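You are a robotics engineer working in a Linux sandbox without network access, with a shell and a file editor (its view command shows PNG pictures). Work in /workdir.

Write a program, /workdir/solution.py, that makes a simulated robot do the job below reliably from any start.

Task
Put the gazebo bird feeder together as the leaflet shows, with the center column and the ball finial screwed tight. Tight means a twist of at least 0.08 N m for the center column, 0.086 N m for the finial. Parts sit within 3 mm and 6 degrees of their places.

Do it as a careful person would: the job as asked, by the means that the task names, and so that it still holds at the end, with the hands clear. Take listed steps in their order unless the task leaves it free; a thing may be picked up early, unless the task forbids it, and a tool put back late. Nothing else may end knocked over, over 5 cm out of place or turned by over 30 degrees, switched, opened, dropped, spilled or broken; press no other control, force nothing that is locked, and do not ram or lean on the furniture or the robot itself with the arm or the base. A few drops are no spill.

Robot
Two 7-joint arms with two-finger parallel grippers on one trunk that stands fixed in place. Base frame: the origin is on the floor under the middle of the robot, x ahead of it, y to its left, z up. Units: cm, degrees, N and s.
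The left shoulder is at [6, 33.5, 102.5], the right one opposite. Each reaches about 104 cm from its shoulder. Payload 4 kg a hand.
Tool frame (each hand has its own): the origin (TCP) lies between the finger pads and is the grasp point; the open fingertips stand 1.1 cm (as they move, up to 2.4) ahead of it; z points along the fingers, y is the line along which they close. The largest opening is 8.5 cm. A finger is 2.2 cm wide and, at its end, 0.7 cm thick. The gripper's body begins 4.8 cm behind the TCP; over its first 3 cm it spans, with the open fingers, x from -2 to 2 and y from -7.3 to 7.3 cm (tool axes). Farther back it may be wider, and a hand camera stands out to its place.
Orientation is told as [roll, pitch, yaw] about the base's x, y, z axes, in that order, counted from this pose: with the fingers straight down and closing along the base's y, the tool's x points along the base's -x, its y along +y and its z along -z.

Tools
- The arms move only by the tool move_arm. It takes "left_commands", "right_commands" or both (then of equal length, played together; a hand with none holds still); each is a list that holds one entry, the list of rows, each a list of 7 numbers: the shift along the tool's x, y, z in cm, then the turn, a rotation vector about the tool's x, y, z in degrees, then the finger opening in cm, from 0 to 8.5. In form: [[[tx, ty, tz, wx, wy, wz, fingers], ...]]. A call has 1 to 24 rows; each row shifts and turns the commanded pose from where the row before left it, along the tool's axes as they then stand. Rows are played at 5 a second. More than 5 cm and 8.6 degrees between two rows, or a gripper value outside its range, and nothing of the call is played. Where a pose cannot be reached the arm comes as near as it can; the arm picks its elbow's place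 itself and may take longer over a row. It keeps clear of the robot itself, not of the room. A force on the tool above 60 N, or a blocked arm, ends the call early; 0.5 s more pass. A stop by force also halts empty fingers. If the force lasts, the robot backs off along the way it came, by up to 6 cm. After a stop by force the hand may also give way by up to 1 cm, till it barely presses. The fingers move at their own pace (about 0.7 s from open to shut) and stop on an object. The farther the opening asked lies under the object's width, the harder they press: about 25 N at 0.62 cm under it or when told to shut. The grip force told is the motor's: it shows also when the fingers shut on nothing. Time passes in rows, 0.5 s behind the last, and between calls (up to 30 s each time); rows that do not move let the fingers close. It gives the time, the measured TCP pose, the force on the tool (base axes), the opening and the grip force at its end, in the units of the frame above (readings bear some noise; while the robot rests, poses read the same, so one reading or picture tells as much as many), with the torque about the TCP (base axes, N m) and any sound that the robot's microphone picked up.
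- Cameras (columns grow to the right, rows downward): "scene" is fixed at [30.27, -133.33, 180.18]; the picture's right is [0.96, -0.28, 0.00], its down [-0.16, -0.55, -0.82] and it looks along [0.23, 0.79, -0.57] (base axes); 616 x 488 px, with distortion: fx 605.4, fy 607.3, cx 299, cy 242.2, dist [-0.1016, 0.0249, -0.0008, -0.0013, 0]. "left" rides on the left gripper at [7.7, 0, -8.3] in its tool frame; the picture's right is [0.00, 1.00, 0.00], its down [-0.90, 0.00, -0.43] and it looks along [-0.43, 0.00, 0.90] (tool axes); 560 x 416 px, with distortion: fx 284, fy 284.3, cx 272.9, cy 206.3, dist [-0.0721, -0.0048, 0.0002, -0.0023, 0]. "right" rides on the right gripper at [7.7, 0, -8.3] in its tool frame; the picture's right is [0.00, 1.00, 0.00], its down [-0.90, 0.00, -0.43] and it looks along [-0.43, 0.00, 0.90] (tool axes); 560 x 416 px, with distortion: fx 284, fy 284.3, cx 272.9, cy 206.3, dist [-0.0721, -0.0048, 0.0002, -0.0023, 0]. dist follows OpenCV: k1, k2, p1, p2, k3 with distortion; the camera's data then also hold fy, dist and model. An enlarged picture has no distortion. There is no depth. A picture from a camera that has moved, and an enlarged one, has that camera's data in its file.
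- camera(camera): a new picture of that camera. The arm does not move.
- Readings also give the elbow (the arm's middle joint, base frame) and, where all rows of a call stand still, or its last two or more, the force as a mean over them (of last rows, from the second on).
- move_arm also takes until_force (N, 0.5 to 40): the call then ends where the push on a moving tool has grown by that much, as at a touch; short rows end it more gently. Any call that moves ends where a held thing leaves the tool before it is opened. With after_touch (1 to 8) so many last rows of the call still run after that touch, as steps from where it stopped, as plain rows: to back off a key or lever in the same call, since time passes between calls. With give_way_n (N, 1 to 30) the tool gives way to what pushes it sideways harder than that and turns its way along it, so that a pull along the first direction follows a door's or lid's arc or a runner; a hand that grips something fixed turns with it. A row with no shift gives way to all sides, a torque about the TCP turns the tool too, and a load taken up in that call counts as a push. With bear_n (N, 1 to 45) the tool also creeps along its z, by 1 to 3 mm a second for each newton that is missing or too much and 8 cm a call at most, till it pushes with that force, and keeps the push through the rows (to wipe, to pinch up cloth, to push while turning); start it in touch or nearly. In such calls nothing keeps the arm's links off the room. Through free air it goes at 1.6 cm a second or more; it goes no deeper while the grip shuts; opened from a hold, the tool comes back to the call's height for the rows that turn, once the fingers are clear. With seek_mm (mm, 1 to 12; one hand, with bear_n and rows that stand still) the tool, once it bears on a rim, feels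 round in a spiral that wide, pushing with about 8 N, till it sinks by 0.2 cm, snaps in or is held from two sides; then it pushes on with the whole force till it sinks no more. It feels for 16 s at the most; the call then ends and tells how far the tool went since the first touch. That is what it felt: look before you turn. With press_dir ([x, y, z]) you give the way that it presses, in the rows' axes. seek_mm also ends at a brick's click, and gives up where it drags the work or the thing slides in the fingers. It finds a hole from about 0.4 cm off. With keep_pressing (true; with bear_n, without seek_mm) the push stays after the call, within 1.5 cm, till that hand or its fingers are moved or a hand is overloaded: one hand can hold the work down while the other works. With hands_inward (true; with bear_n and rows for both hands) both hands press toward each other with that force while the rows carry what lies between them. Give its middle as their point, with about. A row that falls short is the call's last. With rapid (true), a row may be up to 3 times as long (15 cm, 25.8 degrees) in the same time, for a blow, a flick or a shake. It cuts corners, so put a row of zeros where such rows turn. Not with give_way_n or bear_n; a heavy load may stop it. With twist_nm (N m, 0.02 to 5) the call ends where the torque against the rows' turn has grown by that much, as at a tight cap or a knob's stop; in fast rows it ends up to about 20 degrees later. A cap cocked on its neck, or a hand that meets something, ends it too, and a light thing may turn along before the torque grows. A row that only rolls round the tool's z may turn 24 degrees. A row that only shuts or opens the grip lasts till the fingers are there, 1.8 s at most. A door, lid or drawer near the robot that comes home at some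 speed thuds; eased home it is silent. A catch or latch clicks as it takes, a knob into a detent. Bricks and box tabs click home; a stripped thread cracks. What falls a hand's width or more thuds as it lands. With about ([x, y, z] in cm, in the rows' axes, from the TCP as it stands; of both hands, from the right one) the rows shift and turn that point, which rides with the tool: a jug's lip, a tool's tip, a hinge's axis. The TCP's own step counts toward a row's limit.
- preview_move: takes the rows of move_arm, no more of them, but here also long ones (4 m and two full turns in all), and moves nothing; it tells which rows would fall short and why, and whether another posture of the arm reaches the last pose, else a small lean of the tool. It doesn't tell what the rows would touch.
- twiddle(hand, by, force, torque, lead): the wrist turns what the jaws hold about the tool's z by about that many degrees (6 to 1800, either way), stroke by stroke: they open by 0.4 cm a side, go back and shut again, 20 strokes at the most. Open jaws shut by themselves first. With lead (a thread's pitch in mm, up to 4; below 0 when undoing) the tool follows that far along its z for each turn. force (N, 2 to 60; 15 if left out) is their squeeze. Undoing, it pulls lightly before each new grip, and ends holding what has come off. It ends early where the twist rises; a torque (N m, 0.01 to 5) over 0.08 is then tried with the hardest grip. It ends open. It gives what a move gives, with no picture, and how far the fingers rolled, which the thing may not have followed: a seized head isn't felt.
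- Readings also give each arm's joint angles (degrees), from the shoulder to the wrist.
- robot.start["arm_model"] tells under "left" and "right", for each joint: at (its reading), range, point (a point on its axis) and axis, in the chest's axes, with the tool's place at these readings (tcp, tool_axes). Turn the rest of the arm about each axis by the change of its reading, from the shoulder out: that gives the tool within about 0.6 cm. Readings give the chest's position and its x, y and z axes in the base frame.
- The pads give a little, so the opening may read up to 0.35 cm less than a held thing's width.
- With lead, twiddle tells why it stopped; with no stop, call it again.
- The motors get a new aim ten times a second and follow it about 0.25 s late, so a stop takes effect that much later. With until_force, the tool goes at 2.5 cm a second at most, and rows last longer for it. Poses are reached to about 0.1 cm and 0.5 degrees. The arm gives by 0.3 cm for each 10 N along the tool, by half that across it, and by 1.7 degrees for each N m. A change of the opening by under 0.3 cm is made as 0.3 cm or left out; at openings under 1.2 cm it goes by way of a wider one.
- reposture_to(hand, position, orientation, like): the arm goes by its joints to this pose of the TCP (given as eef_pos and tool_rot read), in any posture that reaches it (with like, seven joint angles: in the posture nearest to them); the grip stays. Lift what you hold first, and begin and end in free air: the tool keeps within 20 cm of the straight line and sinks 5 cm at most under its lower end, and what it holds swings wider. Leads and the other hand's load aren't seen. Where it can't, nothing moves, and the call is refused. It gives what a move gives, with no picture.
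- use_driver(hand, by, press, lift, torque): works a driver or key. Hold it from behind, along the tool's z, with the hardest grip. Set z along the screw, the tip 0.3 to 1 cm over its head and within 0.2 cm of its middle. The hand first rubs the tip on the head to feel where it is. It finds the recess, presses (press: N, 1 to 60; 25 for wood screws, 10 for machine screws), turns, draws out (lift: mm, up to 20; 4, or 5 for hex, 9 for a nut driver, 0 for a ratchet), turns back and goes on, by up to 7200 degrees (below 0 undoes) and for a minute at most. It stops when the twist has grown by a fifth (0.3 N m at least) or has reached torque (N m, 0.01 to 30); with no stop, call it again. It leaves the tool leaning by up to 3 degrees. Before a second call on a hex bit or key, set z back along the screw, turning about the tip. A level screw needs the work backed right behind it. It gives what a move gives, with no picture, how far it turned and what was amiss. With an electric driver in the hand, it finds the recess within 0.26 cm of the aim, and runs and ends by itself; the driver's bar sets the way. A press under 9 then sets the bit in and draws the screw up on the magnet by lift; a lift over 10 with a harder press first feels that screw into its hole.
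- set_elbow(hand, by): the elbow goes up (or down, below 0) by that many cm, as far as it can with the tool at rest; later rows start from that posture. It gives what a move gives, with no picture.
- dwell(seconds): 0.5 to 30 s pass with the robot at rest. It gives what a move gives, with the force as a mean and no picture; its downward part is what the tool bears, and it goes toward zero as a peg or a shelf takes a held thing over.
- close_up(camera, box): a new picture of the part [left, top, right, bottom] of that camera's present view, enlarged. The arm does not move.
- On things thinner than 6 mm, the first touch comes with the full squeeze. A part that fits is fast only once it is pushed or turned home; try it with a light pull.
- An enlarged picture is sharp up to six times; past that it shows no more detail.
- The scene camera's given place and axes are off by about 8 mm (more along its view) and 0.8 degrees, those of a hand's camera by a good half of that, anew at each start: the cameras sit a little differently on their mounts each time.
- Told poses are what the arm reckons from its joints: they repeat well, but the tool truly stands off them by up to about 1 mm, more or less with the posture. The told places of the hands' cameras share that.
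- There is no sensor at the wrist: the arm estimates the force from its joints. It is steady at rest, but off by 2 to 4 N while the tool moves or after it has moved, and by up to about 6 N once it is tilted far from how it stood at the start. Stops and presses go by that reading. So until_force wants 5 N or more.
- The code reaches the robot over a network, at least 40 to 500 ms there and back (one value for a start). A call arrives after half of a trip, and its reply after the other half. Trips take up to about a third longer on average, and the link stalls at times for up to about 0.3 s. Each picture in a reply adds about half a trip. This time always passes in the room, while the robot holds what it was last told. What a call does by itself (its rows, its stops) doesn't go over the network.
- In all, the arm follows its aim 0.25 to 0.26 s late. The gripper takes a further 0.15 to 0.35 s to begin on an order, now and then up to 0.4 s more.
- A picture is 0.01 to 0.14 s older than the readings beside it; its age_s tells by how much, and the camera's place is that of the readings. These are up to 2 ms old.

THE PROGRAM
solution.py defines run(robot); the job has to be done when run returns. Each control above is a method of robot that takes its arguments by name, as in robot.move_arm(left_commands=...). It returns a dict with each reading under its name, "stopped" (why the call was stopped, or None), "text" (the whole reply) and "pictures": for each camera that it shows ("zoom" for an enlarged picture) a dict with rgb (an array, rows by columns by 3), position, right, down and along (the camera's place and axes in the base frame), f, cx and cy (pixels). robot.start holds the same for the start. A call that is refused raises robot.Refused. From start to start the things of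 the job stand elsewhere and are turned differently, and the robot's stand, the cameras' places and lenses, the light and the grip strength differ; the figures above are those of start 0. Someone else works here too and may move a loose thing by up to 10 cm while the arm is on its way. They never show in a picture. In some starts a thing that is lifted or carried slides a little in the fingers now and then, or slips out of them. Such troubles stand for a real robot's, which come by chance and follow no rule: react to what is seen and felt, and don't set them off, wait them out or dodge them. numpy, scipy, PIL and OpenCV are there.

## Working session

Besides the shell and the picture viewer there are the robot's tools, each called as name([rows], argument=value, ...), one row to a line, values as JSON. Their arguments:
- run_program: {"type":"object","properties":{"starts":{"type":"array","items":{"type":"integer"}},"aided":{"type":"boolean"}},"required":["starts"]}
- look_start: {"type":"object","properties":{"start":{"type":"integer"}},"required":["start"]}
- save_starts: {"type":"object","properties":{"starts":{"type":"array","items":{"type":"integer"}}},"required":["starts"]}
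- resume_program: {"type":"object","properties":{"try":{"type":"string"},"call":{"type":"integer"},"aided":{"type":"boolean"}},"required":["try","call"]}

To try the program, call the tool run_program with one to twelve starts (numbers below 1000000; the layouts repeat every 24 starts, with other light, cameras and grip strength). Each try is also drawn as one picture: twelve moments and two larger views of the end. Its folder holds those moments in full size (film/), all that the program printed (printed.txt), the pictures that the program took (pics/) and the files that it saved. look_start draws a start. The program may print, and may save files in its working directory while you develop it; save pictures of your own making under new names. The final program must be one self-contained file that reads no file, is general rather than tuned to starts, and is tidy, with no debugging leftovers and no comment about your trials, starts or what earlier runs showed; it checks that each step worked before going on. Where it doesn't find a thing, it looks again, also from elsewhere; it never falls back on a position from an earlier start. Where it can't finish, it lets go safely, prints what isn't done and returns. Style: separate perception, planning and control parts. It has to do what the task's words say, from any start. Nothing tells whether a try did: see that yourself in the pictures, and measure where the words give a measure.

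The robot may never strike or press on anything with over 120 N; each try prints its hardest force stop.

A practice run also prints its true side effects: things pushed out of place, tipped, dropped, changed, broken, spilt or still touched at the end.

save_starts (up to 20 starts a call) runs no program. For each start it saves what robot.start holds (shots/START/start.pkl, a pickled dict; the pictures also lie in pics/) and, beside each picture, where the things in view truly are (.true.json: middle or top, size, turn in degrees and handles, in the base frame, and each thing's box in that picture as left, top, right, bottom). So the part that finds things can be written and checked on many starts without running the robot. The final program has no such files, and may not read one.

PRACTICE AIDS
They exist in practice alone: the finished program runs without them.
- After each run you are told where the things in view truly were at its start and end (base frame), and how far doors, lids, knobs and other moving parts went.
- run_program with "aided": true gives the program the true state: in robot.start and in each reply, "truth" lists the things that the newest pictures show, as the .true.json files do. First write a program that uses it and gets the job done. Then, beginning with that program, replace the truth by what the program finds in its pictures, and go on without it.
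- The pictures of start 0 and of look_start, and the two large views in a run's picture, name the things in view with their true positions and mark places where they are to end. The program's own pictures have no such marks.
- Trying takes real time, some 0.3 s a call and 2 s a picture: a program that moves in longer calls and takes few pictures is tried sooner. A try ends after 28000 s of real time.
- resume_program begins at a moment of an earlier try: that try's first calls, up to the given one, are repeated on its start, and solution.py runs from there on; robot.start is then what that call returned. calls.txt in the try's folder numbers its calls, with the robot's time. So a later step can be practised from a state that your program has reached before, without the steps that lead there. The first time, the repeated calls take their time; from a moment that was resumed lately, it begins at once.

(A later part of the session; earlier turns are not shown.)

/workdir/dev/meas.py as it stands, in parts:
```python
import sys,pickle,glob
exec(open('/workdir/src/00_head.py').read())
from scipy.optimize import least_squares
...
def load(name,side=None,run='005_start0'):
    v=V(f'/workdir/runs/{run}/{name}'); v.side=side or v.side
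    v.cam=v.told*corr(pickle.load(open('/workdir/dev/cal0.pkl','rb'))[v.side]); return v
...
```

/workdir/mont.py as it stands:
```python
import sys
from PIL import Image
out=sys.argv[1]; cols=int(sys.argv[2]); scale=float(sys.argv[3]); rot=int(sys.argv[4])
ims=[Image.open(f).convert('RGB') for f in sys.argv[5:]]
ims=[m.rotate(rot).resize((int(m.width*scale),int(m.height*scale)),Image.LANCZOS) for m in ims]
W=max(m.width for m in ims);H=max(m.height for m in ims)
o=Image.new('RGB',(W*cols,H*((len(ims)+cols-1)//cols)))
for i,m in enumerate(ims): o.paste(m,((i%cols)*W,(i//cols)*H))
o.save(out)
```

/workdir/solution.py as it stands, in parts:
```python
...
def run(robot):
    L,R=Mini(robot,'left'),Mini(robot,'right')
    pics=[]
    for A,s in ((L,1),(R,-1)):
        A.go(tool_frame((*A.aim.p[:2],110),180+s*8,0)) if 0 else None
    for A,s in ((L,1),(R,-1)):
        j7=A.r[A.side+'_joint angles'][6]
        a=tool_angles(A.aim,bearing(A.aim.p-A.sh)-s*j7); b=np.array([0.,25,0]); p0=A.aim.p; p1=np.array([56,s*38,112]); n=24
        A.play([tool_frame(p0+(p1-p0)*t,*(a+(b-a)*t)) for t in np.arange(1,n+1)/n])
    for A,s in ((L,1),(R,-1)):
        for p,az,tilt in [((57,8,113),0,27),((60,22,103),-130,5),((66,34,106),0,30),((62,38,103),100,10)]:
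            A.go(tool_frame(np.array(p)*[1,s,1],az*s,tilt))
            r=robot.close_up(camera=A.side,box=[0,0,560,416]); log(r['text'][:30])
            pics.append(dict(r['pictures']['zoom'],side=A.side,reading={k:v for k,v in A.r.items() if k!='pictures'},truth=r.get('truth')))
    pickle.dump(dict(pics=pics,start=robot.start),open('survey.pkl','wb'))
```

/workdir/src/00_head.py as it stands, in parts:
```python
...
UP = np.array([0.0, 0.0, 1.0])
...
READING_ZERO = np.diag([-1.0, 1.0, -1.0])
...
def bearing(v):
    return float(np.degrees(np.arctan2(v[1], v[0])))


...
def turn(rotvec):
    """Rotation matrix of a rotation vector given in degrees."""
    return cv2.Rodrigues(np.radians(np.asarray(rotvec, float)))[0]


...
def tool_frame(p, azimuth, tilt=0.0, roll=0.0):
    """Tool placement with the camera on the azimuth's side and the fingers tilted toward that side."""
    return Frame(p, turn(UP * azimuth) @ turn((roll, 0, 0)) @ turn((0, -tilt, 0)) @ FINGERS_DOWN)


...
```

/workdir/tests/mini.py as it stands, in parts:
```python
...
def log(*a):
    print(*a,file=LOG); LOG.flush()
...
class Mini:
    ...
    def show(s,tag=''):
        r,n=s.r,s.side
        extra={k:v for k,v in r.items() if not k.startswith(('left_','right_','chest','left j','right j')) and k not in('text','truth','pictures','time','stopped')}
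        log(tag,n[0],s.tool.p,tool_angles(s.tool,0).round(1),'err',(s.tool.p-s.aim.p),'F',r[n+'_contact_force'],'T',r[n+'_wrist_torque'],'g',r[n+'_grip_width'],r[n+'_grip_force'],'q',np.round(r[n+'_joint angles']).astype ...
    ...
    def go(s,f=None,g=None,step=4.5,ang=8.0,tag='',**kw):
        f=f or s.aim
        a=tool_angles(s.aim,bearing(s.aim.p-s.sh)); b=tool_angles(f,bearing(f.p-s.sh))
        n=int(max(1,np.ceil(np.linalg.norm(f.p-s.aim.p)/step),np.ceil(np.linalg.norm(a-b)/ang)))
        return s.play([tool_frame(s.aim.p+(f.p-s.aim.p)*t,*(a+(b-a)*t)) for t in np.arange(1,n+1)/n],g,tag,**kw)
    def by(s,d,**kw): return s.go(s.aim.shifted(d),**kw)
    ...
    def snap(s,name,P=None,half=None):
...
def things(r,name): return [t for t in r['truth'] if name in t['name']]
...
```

View /workdir/m1.png

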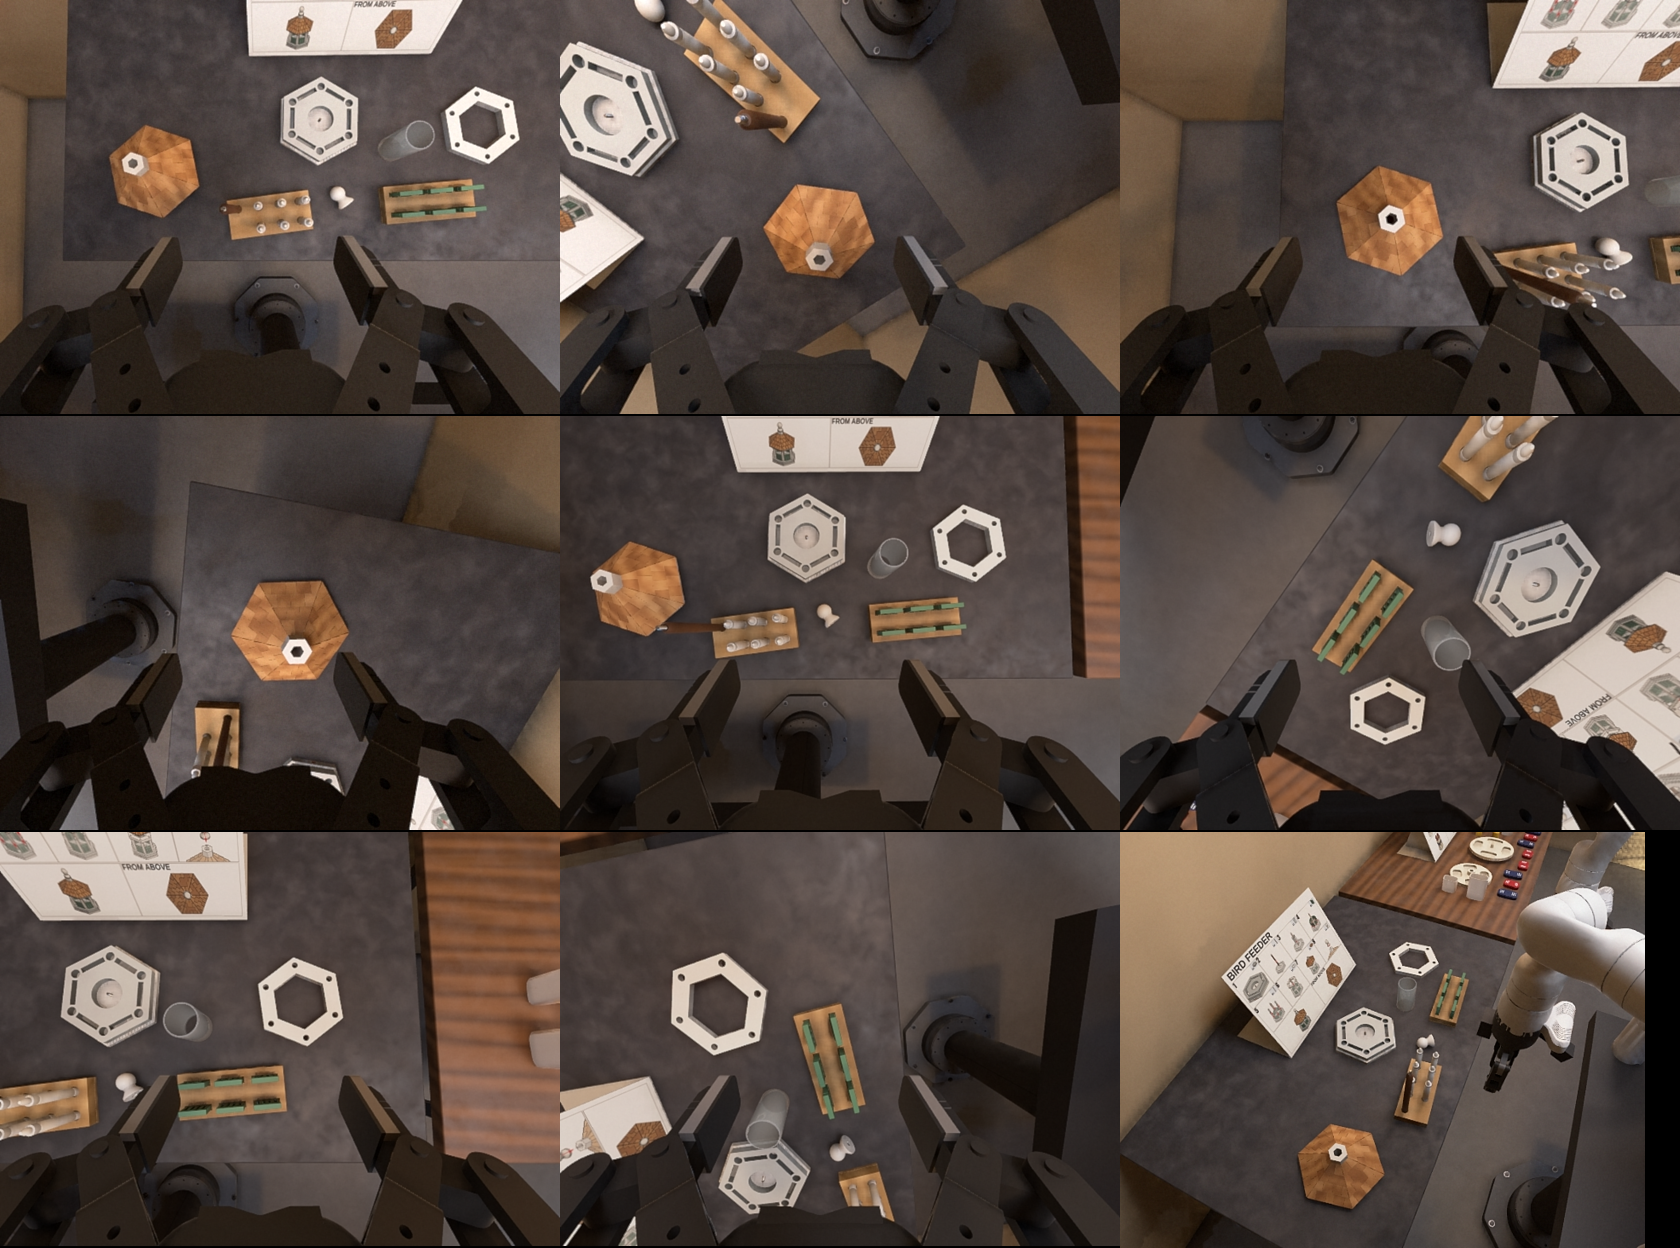

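```bash
cd /workdir && python3 mont.py m1.png 4 0.7 0 $(for i in 0 1 2 3 4 5 6 7 8 9 10 11; do echo shots/$i/pics/000_scene.png; done); ls runs/002_start0/pics runs/003_start0/pics runs/005_start0/ runs/010_start0
```

```text
runs/002_start0/pics:
000_left.json
000_left.png
000_right.json
000_right.png
000_scene.json
000_scene.png
003_right.json
003_right.png
006_right.json
006_right.png
007_zoom.json
007_zoom.png
008_zoom.json
008_zoom.png
010_right.json
010_right.png
012_right.json
012_right.png
015_left.json
015_left.png

runs/003_start0/pics:
000_left.json
000_left.png
000_right.json
000_right.png
000_scene.json
000_scene.png
005_right.json
005_right.png
006_zoom.json
006_zoom.png
007_zoom.json
007_zoom.png
008_zoom.json
008_zoom.png
009_zoom.json
009_zoom.png
010_zoom.json
010_zoom.png
011_zoom.json
011_zoom.png
013_right.json
013_right.png
014_zoom.json
014_zoom.png
015_zoom.json
015_zoom.png
018_right.json
018_right.png
019_zoom.json
019_zoom.png
020_zoom.json
020_zoom.png
022_right.json
022_right.png
023_zoom.json
023_zoom.png
026_right.json
026_right.png
027_zoom.json
027_zoom.png
029_right.json
029_right.png
030_zoom.json
030_zoom.png
034_right.json
034_right.png
035_zoom.json
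035_zoom.png
039_left.json
039_left.png
040_zoom.json
040_zoom.png
041_zoom.json
041_zoom.png
042_zoom.json
042_zoom.png
043_zoom.json
043_zoom.png
047_left.json
047_left.png
048_zoom.json
048_zoom.png
051_left.json
051_left.png
052_zoom.json
052_zoom.png
054_left.json
054_left.png
055_zoom.json
055_zoom.png

runs/005_start0/:
base_l07.pkl
base_l08.pkl
base_l09.pkl
base_l10.pkl
base_r01.pkl
base_r02.pkl
base_r03.pkl
base_r04.pkl
base_r05.pkl
calls.txt
film
film.png
finial_r06.pkl
finial_r07.pkl
finial_r08.pkl
grip_l01.pkl
grip_l02.pkl
grip_l03.pkl
grip_l04.pkl
grip_l05.pkl
grip_l06.pkl
log.txt
pics
posts_l12.pkl
posts_l13.pkl
posts_l16.pkl
posts_l17.pkl
posts_l18.pkl
printed.txt
rails_r09.pkl
rails_r10.pkl
rails_r11.pkl
ring_r12.pkl
ring_r13.pkl
roof_l14.pkl
roof_l15.pkl
roof_l19.pkl
solution.py
tube_l11.pkl

runs/010_start0:
calls.txt
film
film.png
log.txt
p_l01.pkl
p_l02.pkl
p_r01.pkl
p_r02.pkl
p_r03.pkl
p_r04.pkl
pics
printed.txt
solution.py
```

View /workdir/m1.png

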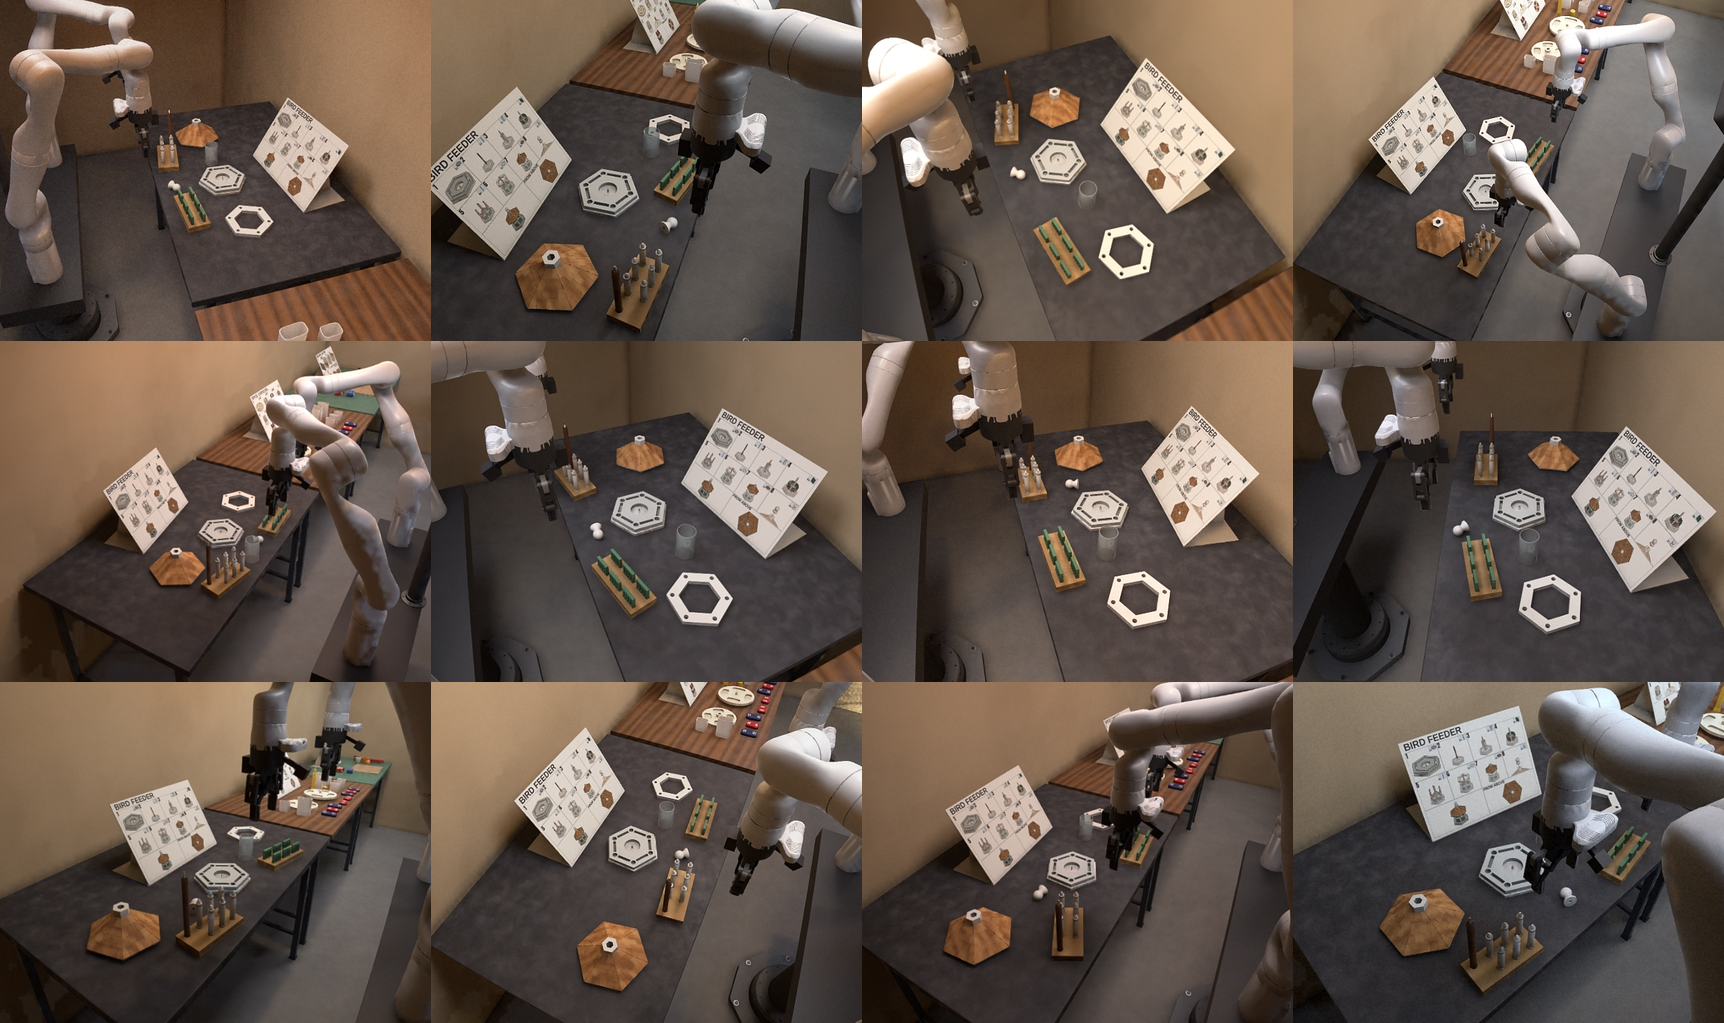

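```bash
cd /workdir && python3 mont.py m1.png 3 1.0 180 runs/003_start0/pics/00[6-9]_zoom.png runs/003_start0/pics/01[01]_zoom.png; cat tests/t6.py
```

```text
def run(robot):
    L,R=Mini(robot,'left'),Mini(robot,'right')
    def tr(*ns):
        r=robot.camera(camera='scene')
        for n in ns: log(n,[b for b in brief(r,n) if np.hypot(b[0][0]-66.8,b[0][1]-3.8)<9])
    B=np.array([66.8,3.8,0]); yaw=121
    def down(A,z,step=.3):
        while A.aim.p[2]>z+.01:
            A.by((0,0,-step),until_force=8)
            if A.r['stopped'] or A.r[A.side+'_contact_force'][2]>8: break
    L.go(g=5); L.by((0,0,8)); L.go(tool_frame((58,15,103),-25,0))
    L.go(tool_frame((74.1,13.8,103),-60,62),g=8.5)
    f=tool_frame((74.1,13.8,82.2),-60,62); L.go(f.shifted(UP*6)); L.go(f,until_force=10); L.go(g=5.0); L.by((0,0,24))
    L.go(tool_frame(B+UP*106.2,-60,62)); L.go(tool_frame(B+UP*85.4,-60,62),until_force=10); L.snap('p'); R.snap('p',B+UP*82,10)
    log('tube'); down(L,83.0); L.go(g=8.5); L.by(-L.aim.R[:,2]*7); tr('base','tube')
    L.go(tool_frame((55,25,105),-60,0))
    # railing
    RK=Frame.upright(57.72,-16.86,74,-86.2)
    R.go(tool_frame((55,-15,95),60,20),g=2.4)
    f=tool_frame(RK.out((-6.2+1.0,-2.2,6.2)),93.8,32); R.go(f.shifted(UP*5)); R.go(f,until_force=10); R.go(g=0); R.by((0,0,3),step=.5); R.by((0,0,6))
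    a=yaw+90
    f=tool_frame(B+6.235*heading(a)-1.0*heading(a-90)+UP*80.8,a-90,32)
    R.go(f.shifted(UP*8)); R.go(f.shifted(UP*2),until_force=10); R.snap('p'); log('rail'); down(R,80.3); R.go(g=1.8); R.by(-R.aim.R[:,2]*5); tr('base','rail')
    R.go(tool_frame((52,-22,97),60,40))
    # post
    RK=Frame.upright(55.91,18.78,74,-98.3)
    f=tool_frame(RK.out((4.4,-2.1,10.0)),-8,25); L.go(f.shifted(UP*18),g=3.2);L.go(f.shifted(UP*5)); L.go(f,until_force=10); L.go(g=0); L.by((0,0,3),step=.5); L.by((0,0,6))
    f=tool_frame(B+7.2*heading(yaw+60)+UP*84.6,-8,25)
    L.go(f.shifted(UP*8)); L.go(f.shifted(UP*2),until_force=10); L.snap('p'); R.snap('p',B+UP*80,9); log('post'); down(L,84.1); L.go(g=3.2); L.by(-L.aim.R[:,2]*5); tr('base','post')
    R.snap('p',B+UP*80,9)
```

View /workdir/m1.png

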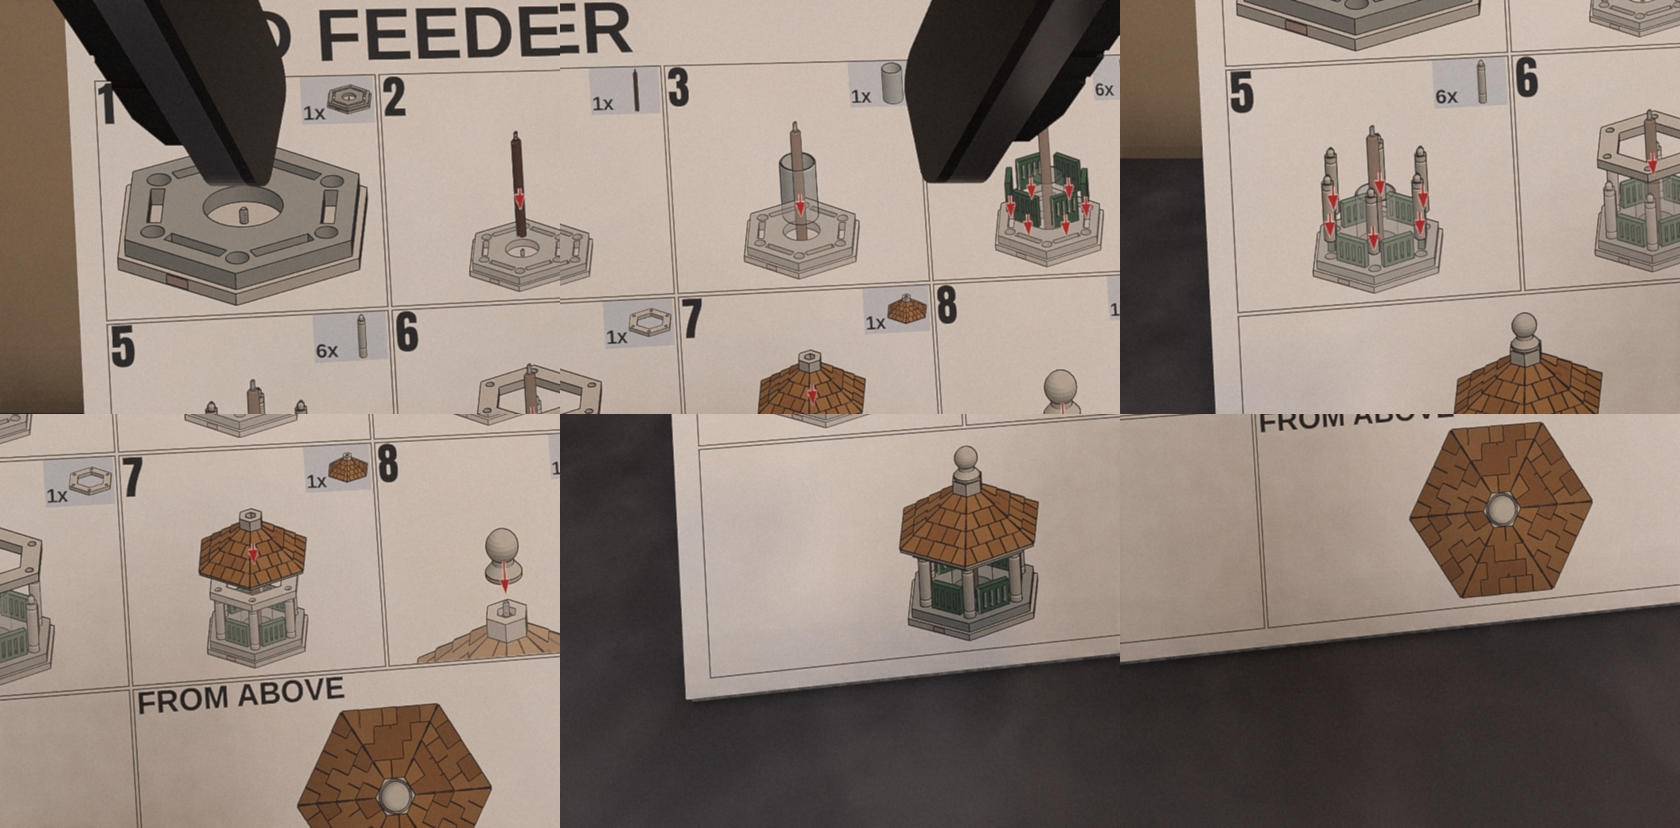

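```bash
cd /workdir && cp src/00_head.py tests/head0.py && sed -i 's#/workdir/src/00_head.py#/workdir/tests/head0.py#' dev/meas.py && cat > tests/t8.py <<'EOF'
def posture(side,f):
    s=1 if side=='left' else -1
    d=f.p-30.95*f.R[:,2]-np.array([6,33*s,102.5]); D=np.linalg.norm(d); a,b=42.08,31.43
    j2=np.degrees(np.arccos(d[2]/D)-np.arccos((a*a+D*D-b*b)/(2*a*D))); j4=np.degrees(np.arccos((D*D-a*a-b*b)/(2*a*b)))
    F=turn(UP*bearing(d))@turn((0,j2+j4,0))
    j5,j6,j7=Rotation.from_matrix(F.T@f.R@np.diag([-1.,-1,1])).as_euler('ZYZ',degrees=True)
    return np.array([-s*bearing(d),j2,0,j4,s*j5,j6,s*j7])
def repost(A,f):
    q=posture(A.side,f); t=A.r['time']
    try:
        A.r=A.robot.reposture_to(hand=A.side,position=[float(x) for x in f.p],orientation=[float(x) for x in Rotation.from_matrix(f.R@READING_ZERO).as_euler('xyz',degrees=True)],like=[float(x) for x in q])
        A.aim=f; A.show('repost'); log('   model',q.round(0))
    except A.robot.Refused as e: log('refused',e); A.go(f)
def run(robot):
    L,R=Mini(robot,'left'),Mini(robot,'right')
    pics=[]; t0=time.time()
    def keep(r,cam): pics.append(dict(r['pictures']['zoom'],side=cam,reading={k:v for k,v in last.r.items() if k!='pictures'},truth=r.get('truth'),keys=list(r)))
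    B=np.array(things(robot.start,'base')[0]['centre'])+UP*4 if things(robot.start,'base') else np.array([72,0,80.])
    park={}
    for A,s in ((L,1),(R,-1)):
        A.by(UP*max(0.1,110-A.aim.p[2]))
        park[s]=tool_frame((50,s*38,110),s*115,-25)
        repost(A,park[s]); last=A
    sc=robot.start['pictures']['scene']
    P=np.array([[x,y,z] for x in(50,90) for y in(-50,50) for z in(74,84)])-sc['position']
    uv=np.stack([P@sc['right'],P@sc['down']],1)/(P@sc['along'])[:,None]*sc['f']+[sc['cx'],sc['cy']]
    h,w=sc['rgb'].shape[:2]; box=[int(x) for x in (*np.maximum(uv.min(0),0),*np.minimum(uv.max(0),[w,h]))]
    keep(robot.close_up(camera='scene',box=box),'scene')
    P=B-sc['position']; u,v=np.array([P@sc['right'],P@sc['down']])/(P@sc['along'])*sc['f']+[sc['cx'],sc['cy']]; k=11*sc['f']/(P@sc['along'])
    keep(robot.close_up(camera='scene',box=[int(x) for x in (u-k,v-k,u+k,v+k)]),'scene')
    for A,s in ((L,1),(R,-1)):
        last=A
        for p,az,tilt in [((64,16,102),85,5),((58,16,112),0,27),((60,10,102),-135,5)]:
            A.go(tool_frame(np.array(p)*[1,s,1],az*s,tilt)); log('   model',posture(A.side,A.aim).round(0))
            keep(robot.close_up(camera=A.side,box=[30,0,530,330]),A.side)
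        A.go(tool_frame((56,s*30,108),0,0)); A.go(park[s]); log('   model',posture(A.side,A.aim).round(0),A.r[A.side+'_elbow'])
        A.r=robot.set_elbow(hand=A.side,by=20); A.show('elbow'); log(A.r[A.side+'_elbow'])
        p=A.snap('w',B,11); pics.append(dict(p,reading={k:v for k,v in A.r.items() if k!='pictures'}))
    pickle.dump(dict(pics=pics,start=robot.start),open('survey.pkl','wb'))
    log('real',time.time()-t0)
EOF
cat tests/head0.py tests/mini.py tests/t8.py > solution.py
```

```text
(no output)
```

run_program(starts=[0,3,6,11], aided=true)

```text
start 0: the program ran to its end; ended at 64 s after 26 calls; force stops 0; side effects: none; picture: runs/012_start0/film.png
truly, at the start (base frame, cm): feeder base middle [74.7, -1.3, 75.3], turned 176.0 degrees; gazebo post middle [54.4, 23.5, 80.0], turned -98.0 degrees; gazebo post middle [53.8, 19.1, 80.0], turned -98.0 degrees; gazebo post middle [53.2, 14.7, 80.0], turned -98.0 degrees; shingle roof middle [73.4, 36.1, 78.7], turned -88.0 degrees; gazebo post middle [58.6, 22.9, 80.0], turned -98.0 degrees; gazebo post middle [58.0, 18.5, 80.0], turned -98.0 degrees; gazebo post middle [57.4, 14.2, 80.0], turned -98.0 degrees; eave ring middle [76.8, -27.2, 74.7], turned 37.0 degrees; seed tube middle [74.1, 13.5, 78.8], turned 118.0 degrees; gazebo railing middle [55.1, -10.7, 77.3], turned -86.0 degrees; gazebo railing middle [55.5, -16.9, 77.3], turned -86.0 degrees; gazebo railing middle [55.9, -23.1, 77.3], turned -86.0 degrees; gazebo railing middle [59.5, -10.4, 77.3], turned -86.0 degrees; gazebo railing middle [59.9, -16.6, 77.3], turned -86.0 degrees; gazebo railing middle [60.3, -22.8, 77.3], turned -86.0 degrees
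truly, at the end (base frame, cm): feeder base middle [74.7, -1.3, 75.3], turned 176.0 degrees; gazebo post middle [54.4, 23.5, 80.0], turned -98.0 degrees; gazebo post middle [53.8, 19.1, 80.0], turned -98.0 degrees; gazebo post middle [53.2, 14.7, 80.0], turned -98.0 degrees; shingle roof middle [73.4, 36.1, 78.7], turned -88.0 degrees; gazebo post middle [58.6, 22.9, 80.0], turned -98.0 degrees; gazebo post middle [58.0, 18.5, 80.0], turned -98.0 degrees; gazebo post middle [57.4, 14.2, 80.0], turned -98.0 degrees; eave ring middle [76.8, -27.2, 74.7], turned 37.0 degrees; seed tube middle [74.1, 13.5, 78.8], turned 118.0 degrees; gazebo railing middle [55.1, -10.7, 77.3], turned -86.0 degrees; gazebo railing middle [55.5, -16.9, 77.3], turned -86.0 degrees; gazebo railing middle [55.9, -23.1, 77.3], turned -86.0 degrees; gazebo railing middle [59.5, -10.4, 77.3], turned -86.0 degrees; gazebo railing middle [59.9, -16.6, 77.3], turned -86.0 degrees; gazebo railing middle [60.3, -22.8, 77.3], turned -86.0 degrees

start 3: the program ran to its end; ended at 63 s after 26 calls; force stops 0; side effects: none; picture: runs/012_start3/film.png
truly, at the start (base frame, cm): feeder base middle [68.1, 0.2, 75.3], turned -94.0 degrees; gazebo post middle [56.6, 29.1, 80.0], turned -96.0 degrees; gazebo post middle [56.1, 24.8, 80.0], turned -96.0 degrees; gazebo post middle [55.7, 20.4, 80.0], turned -96.0 degrees; shingle roof middle [76.4, 24.5, 78.7], turned 2.0 degrees; gazebo post middle [60.8, 28.7, 80.0], turned -96.0 degrees; gazebo post middle [60.3, 24.3, 80.0], turned -96.0 degrees; gazebo post middle [59.9, 20.0, 80.0], turned -96.0 degrees; eave ring middle [77.8, -33.6, 74.7], turned 161.0 degrees; seed tube middle [84.0, -17.6, 78.8], turned -40.0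 degrees; gazebo railing middle [54.1, -18.6, 77.3], turned -98.0 degrees; gazebo railing middle [53.2, -24.7, 77.3], turned -98.0 degrees; gazebo railing middle [52.2, -30.8, 77.3], turned -98.0 degrees; gazebo railing middle [58.4, -19.2, 77.3], turned -98.0 degrees; gazebo railing middle [57.5, -25.3, 77.3], turned -98.0 degrees; gazebo railing middle [56.6, -31.5, 77.3], turned -98.0 degrees
truly, at the end (base frame, cm): feeder base middle [68.1, 0.2, 75.3], turned -94.0 degrees; gazebo post middle [56.6, 29.1, 80.0], turned -96.0 degrees; gazebo post middle [56.1, 24.8, 80.0], turned -96.0 degrees; gazebo post middle [55.7, 20.4, 80.0], turned -96.0 degrees; shingle roof middle [76.4, 24.5, 78.7], turned 2.0 degrees; gazebo post middle [60.8, 28.7, 80.0], turned -96.0 degrees; gazebo post middle [60.3, 24.3, 80.0], turned -96.0 degrees; gazebo post middle [59.9, 20.0, 80.0], turned -96.0 degrees; eave ring middle [77.8, -33.6, 74.7], turned 161.0 degrees; seed tube middle [84.0, -17.6, 78.8], turned -40.0 degrees; gazebo railing middle [54.1, -18.6, 77.3], turned -98.0 degrees; gazebo railing middle [53.2, -24.7, 77.3], turned -98.0 degrees; gazebo railing middle [52.2, -30.8, 77.3], turned -98.0 degrees; gazebo railing middle [58.4, -19.2, 77.3], turned -98.0 degrees; gazebo railing middle [57.5, -25.3, 77.3], turned -98.0 degrees; gazebo railing middle [56.6, -31.5, 77.3], turned -98.0 degrees

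start 6: the program ran to its end; ended at 65 s after 26 calls; force stops 0; side effects: none; picture: runs/012_start6/film.png
truly, at the start (base frame, cm): feeder base middle [74.9, 10.7, 75.3], turned 172.0 degrees; gazebo post middle [53.0, 33.9, 80.0], turned -90.0 degrees; gazebo post middle [53.0, 29.5, 80.0], turned -90.0 degrees; gazebo post middle [53.0, 25.1, 80.0], turned -90.0 degrees; shingle roof middle [78.0, 44.6, 78.7], turned -99.0 degrees; gazebo post middle [57.2, 33.9, 80.0], turned -90.0 degrees; gazebo post middle [57.2, 29.5, 80.0], turned -90.0 degrees; gazebo post middle [57.2, 25.1, 80.0], turned -90.0 degrees; eave ring middle [72.5, -24.4, 74.7], turned 175.0 degrees; seed tube middle [69.9, -7.2, 78.8], turned 109.0 degrees; gazebo railing middle [53.8, 0.0, 77.3], turned -89.0 degrees; gazebo railing middle [54.0, -6.2, 77.3], turned -89.0 degrees; gazebo railing middle [54.1, -12.4, 77.3], turned -89.0 degrees; gazebo railing middle [58.2, 0.1, 77.3], turned -89.0 degrees; gazebo railing middle [58.4, -6.1, 77.3], turned -89.0 degrees; gazebo railing middle [58.5, -12.3, 77.3], turned -89.0 degrees
truly, at the end (base frame, cm): feeder base middle [74.9, 10.7, 75.3], turned 172.0 degrees; gazebo post middle [53.0, 33.9, 80.0], turned -90.0 degrees; gazebo post middle [53.0, 29.5, 80.0], turned -90.0 degrees; gazebo post middle [53.0, 25.1, 80.0], turned -90.0 degrees; shingle roof middle [78.0, 44.6, 78.7], turned -99.0 degrees; gazebo post middle [57.2, 33.9, 80.0], turned -90.0 degrees; gazebo post middle [57.2, 29.5, 80.0], turned -90.0 degrees; gazebo post middle [57.2, 25.1, 80.0], turned -90.0 degrees; eave ring middle [72.5, -24.4, 74.7], turned 175.0 degrees; seed tube middle [69.9, -7.2, 78.8], turned 109.0 degrees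; gazebo railing middle [53.8, 0.0, 77.3], turned -89.0 degrees; gazebo railing middle [54.0, -6.2, 77.3], turned -89.0 degrees; gazebo railing middle [54.1, -12.4, 77.3], turned -89.0 degrees; gazebo railing middle [58.2, 0.1, 77.3], turned -89.0 degrees; gazebo railing middle [58.4, -6.1, 77.3], turned -89.0 degrees; gazebo railing middle [58.5, -12.3, 77.3], turned -89.0 degrees

start 11: the program ran to its end; ended at 69 s after 26 calls; force stops 0; side effects: none; picture: runs/012_start11/film.png
truly, at the start (base frame, cm): feeder base middle [74.5, 7.8, 75.3], turned -175.0 degrees; gazebo post middle [53.7, 31.2, 80.0], turned -94.0 degrees; gazebo post middle [53.4, 26.8, 80.0], turned -94.0 degrees; gazebo post middle [53.1, 22.4, 80.0], turned -94.0 degrees; shingle roof middle [76.9, 36.7, 78.7], turned -60.0 degrees; gazebo post middle [57.9, 30.9, 80.0], turned -94.0 degrees; gazebo post middle [57.6, 26.5, 80.0], turned -94.0 degrees; gazebo post middle [57.3, 22.1, 80.0], turned -94.0 degrees; eave ring middle [77.6, -33.8, 74.7], turned -157.0 degrees; seed tube middle [76.7, -8.0, 78.8], turned -30.0 degrees; gazebo railing middle [52.9, -13.9, 77.3], turned -81.0 degrees; gazebo railing middle [53.8, -20.0, 77.3], turned -81.0 degrees; gazebo railing middle [54.8, -26.1, 77.3], turned -81.0 degrees; gazebo railing middle [57.2, -13.2, 77.3], turned -81.0 degrees; gazebo railing middle [58.2, -19.3, 77.3], turned -81.0 degrees; gazebo railing middle [59.1, -25.4, 77.3], turned -81.0 degrees
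truly, at the end (base frame, cm): feeder base middle [74.5, 7.8, 75.3], turned -175.0 degrees; gazebo post middle [53.7, 31.2, 80.0], turned -94.0 degrees; gazebo post middle [53.4, 26.8, 80.0], turned -94.0 degrees; gazebo post middle [53.1, 22.4, 80.0], turned -94.0 degrees; shingle roof middle [76.9, 36.7, 78.7], turned -60.0 degrees; gazebo post middle [57.9, 30.9, 80.0], turned -94.0 degrees; gazebo post middle [57.6, 26.5, 80.0], turned -94.0 degrees; gazebo post middle [57.3, 22.1, 80.0], turned -94.0 degrees; eave ring middle [77.6, -33.8, 74.7], turned -157.0 degrees; seed tube middle [76.7, -8.0, 78.8], turned -30.0 degrees; gazebo railing middle [52.9, -13.9, 77.3], turned -81.0 degrees; gazebo railing middle [53.8, -20.0, 77.3], turned -81.0 degrees; gazebo railing middle [54.8, -26.1, 77.3], turned -81.0 degrees; gazebo railing middle [57.2, -13.2, 77.3], turned -81.0 degrees; gazebo railing middle [58.2, -19.3, 77.3], turned -81.0 degrees; gazebo railing middle [59.1, -25.4, 77.3], turned -81.0 degrees
```

```bash
cd /workdir; cut -c1-210 runs/012_start6/log.txt | sed 's/F \[[^]]*\] T \[[^]]*\]//' ; python3 -c "
import pickle
from PIL import Image
d=pickle.load(open('runs/012_start6/survey.pkl','rb'))
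ims=[Image.fromarray(p['rgb']) for p in d['pics']]
print([(m.size,p['f']) for m,p in zip(ims,d['pics'])]); print(d['pics'][0]['keys'])
ims=[ims[i] for i in (0,1,5,2,3,4,6,8,9)]
o=Image.new('RGB',(560*3,416*3))
for i,m in enumerate(ims): o.paste(m.crop((0,0,560,416)),((i%3)*560,(i//3)*416))
o.save('m1.png')
"
```

```text
 l [ 45.59  29.65 110.08] [-180.    -0.2    0. ] err [-0.01  0.06  0.08]  g 8.53 0.1 q [132 -42  77  85  42 102 132] None 1.0 
repost l [ 50.01  37.96 110.  ] [114.6 -24.9  -0.1] err [ 0.01 -0.04  0.  ]  g 8.53 0.1 q [-23  15   1  84 -26  81 -87] None 12.8 
   model [-24.  15.   0.  84. -25.  81. -87.]
 r [ 44.44 -11.8  110.21] [-180.   -0.    0.] err [-0.01  0.    0.02]  g 8.53 0.1 q [ 11  19 -26  75   8  88 144] None 13.6 
repost r [ 50.04 -37.98 109.96] [-115.   -25.1    0. ] err [ 0.04  0.02 -0.04]  g 8.53 0.0 q [-23  15   1  84 -26  81 -87] None 26.0 
   model [-24.  15.   0.  84. -25.  81. -87.]
 l [ 64.03  15.95 101.97] [85.3  5.1 -0.1] err [ 0.03 -0.05 -0.03]  g 8.53 0.0 q [  19   45    0   44    5   92 -104] None 28.3 
   model [  19.   45.    0.   45.    5.   92. -104.]
 l [ 57.92  16.04 111.93] [-0.1 27.1  0.3] err [-0.08  0.04 -0.07]  g 8.53 0.1 q [ 11  15 -18  82  19  60 -33] None 31.4 
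   model [ 24.  14.   0.  83.  13.  59. -28.]
 l [ 60.     9.98 102.03] [-135.     5.    -0.1] err [ 0.   -0.02  0.03]  g 8.53 0.2 q [  5  48 -43  48  26  94  99] None 35.9 
   model [ 21.  42.   0.  49.  -5.  91. 114.]
 l [ 56.    30.02 108.01] [ 0.3  0.2 -0.3] err [0.   0.02 0.01]  g 8.53 0.0 q [ -5  27 -15  66   6  88  -8] None 40.1 
 l [ 50.01  37.98 109.91] [115.2 -25.2   0.1] err [ 0.01 -0.02 -0.09]  g 8.53 0.1 q [-20  15   5  85 -27  82 -86] None 43.7 
   model [-24.  15.   0.  84. -25.  81. -87.] [16.1, 37.29, 143.1]
elbow l [ 50.02  37.96 109.94] [115.  -25.1   0. ] err [ 0.02 -0.04 -0.06]  g 8.53 0.1 q [-20  15   5  84 -27  82 -86] None 44.6 {'left hand out of reach, approached as far
[16.1, 37.29, 143.1]
 r [ 64.05 -16.12 102.14] [-85.    5.   -0.1] err [ 0.05 -0.12  0.14]  g 8.53 0.0 q [  18   45   -2   44    6   93 -104] None 47.5 
   model [  19.   45.    0.   45.    5.   92. -104.]
 r [ 58.02 -15.96 111.95] [-0.1 27.2 -0.3] err [ 0.02  0.04 -0.05]  g 8.53 0.0 q [ 12  15 -17  82  19  60 -34] None 51.3 
   model [ 24.  14.   0.  83.  13.  59. -28.]
 r [ 59.99 -10.08 102.07] [134.8   5.    0.3] err [-0.01 -0.08  0.07]  g 8.53 0.1 q [  6  48 -43  48  26  94  99] None 56.4 
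   model [ 21.  42.   0.  49.  -5.  91. 114.]
 r [ 56.02 -30.04 108.  ] [0.  0.1 0.2] err [ 0.02 -0.04  0.  ]  g 8.53 0.1 q [ -5  27 -15  66   7  88  -8] None 60.6 
 r [ 50.   -38.01 110.02] [-115.2  -24.9   -0.1] err [ 0.   -0.01  0.02]  g 8.53 0.1 q [-20  15   6  84 -27  82 -86] None 64.2 
   model [-24.  15.   0.  84. -25.  81. -87.] [16.21, -37.2, 143.1]
elbow r [ 50.   -37.99 109.98] [-115.   -24.8   -0.1] err [ 0.    0.01 -0.02]  g 8.53 0.0 q [-20  15   6  84 -27  82 -86] None 65.1 {'right hand out of reach, approach
[16.21, -37.2, 143.1]
real 36.13624548912048
[((616, 488), 573.7), ((616, 488), 2342.8), ((560, 414), 271.6), ((560, 414), 271.6), ((560, 414), 271.6), ((560, 414), 1056.7), ((560, 414), 271.6), ((560, 414), 271.6), ((560, 414), 271.6), ((560, 414), 1346.5)]
['stopped', 'text', '1.24 times; it has an f, cx and cy of its own', 'truth', 'pictures']
```

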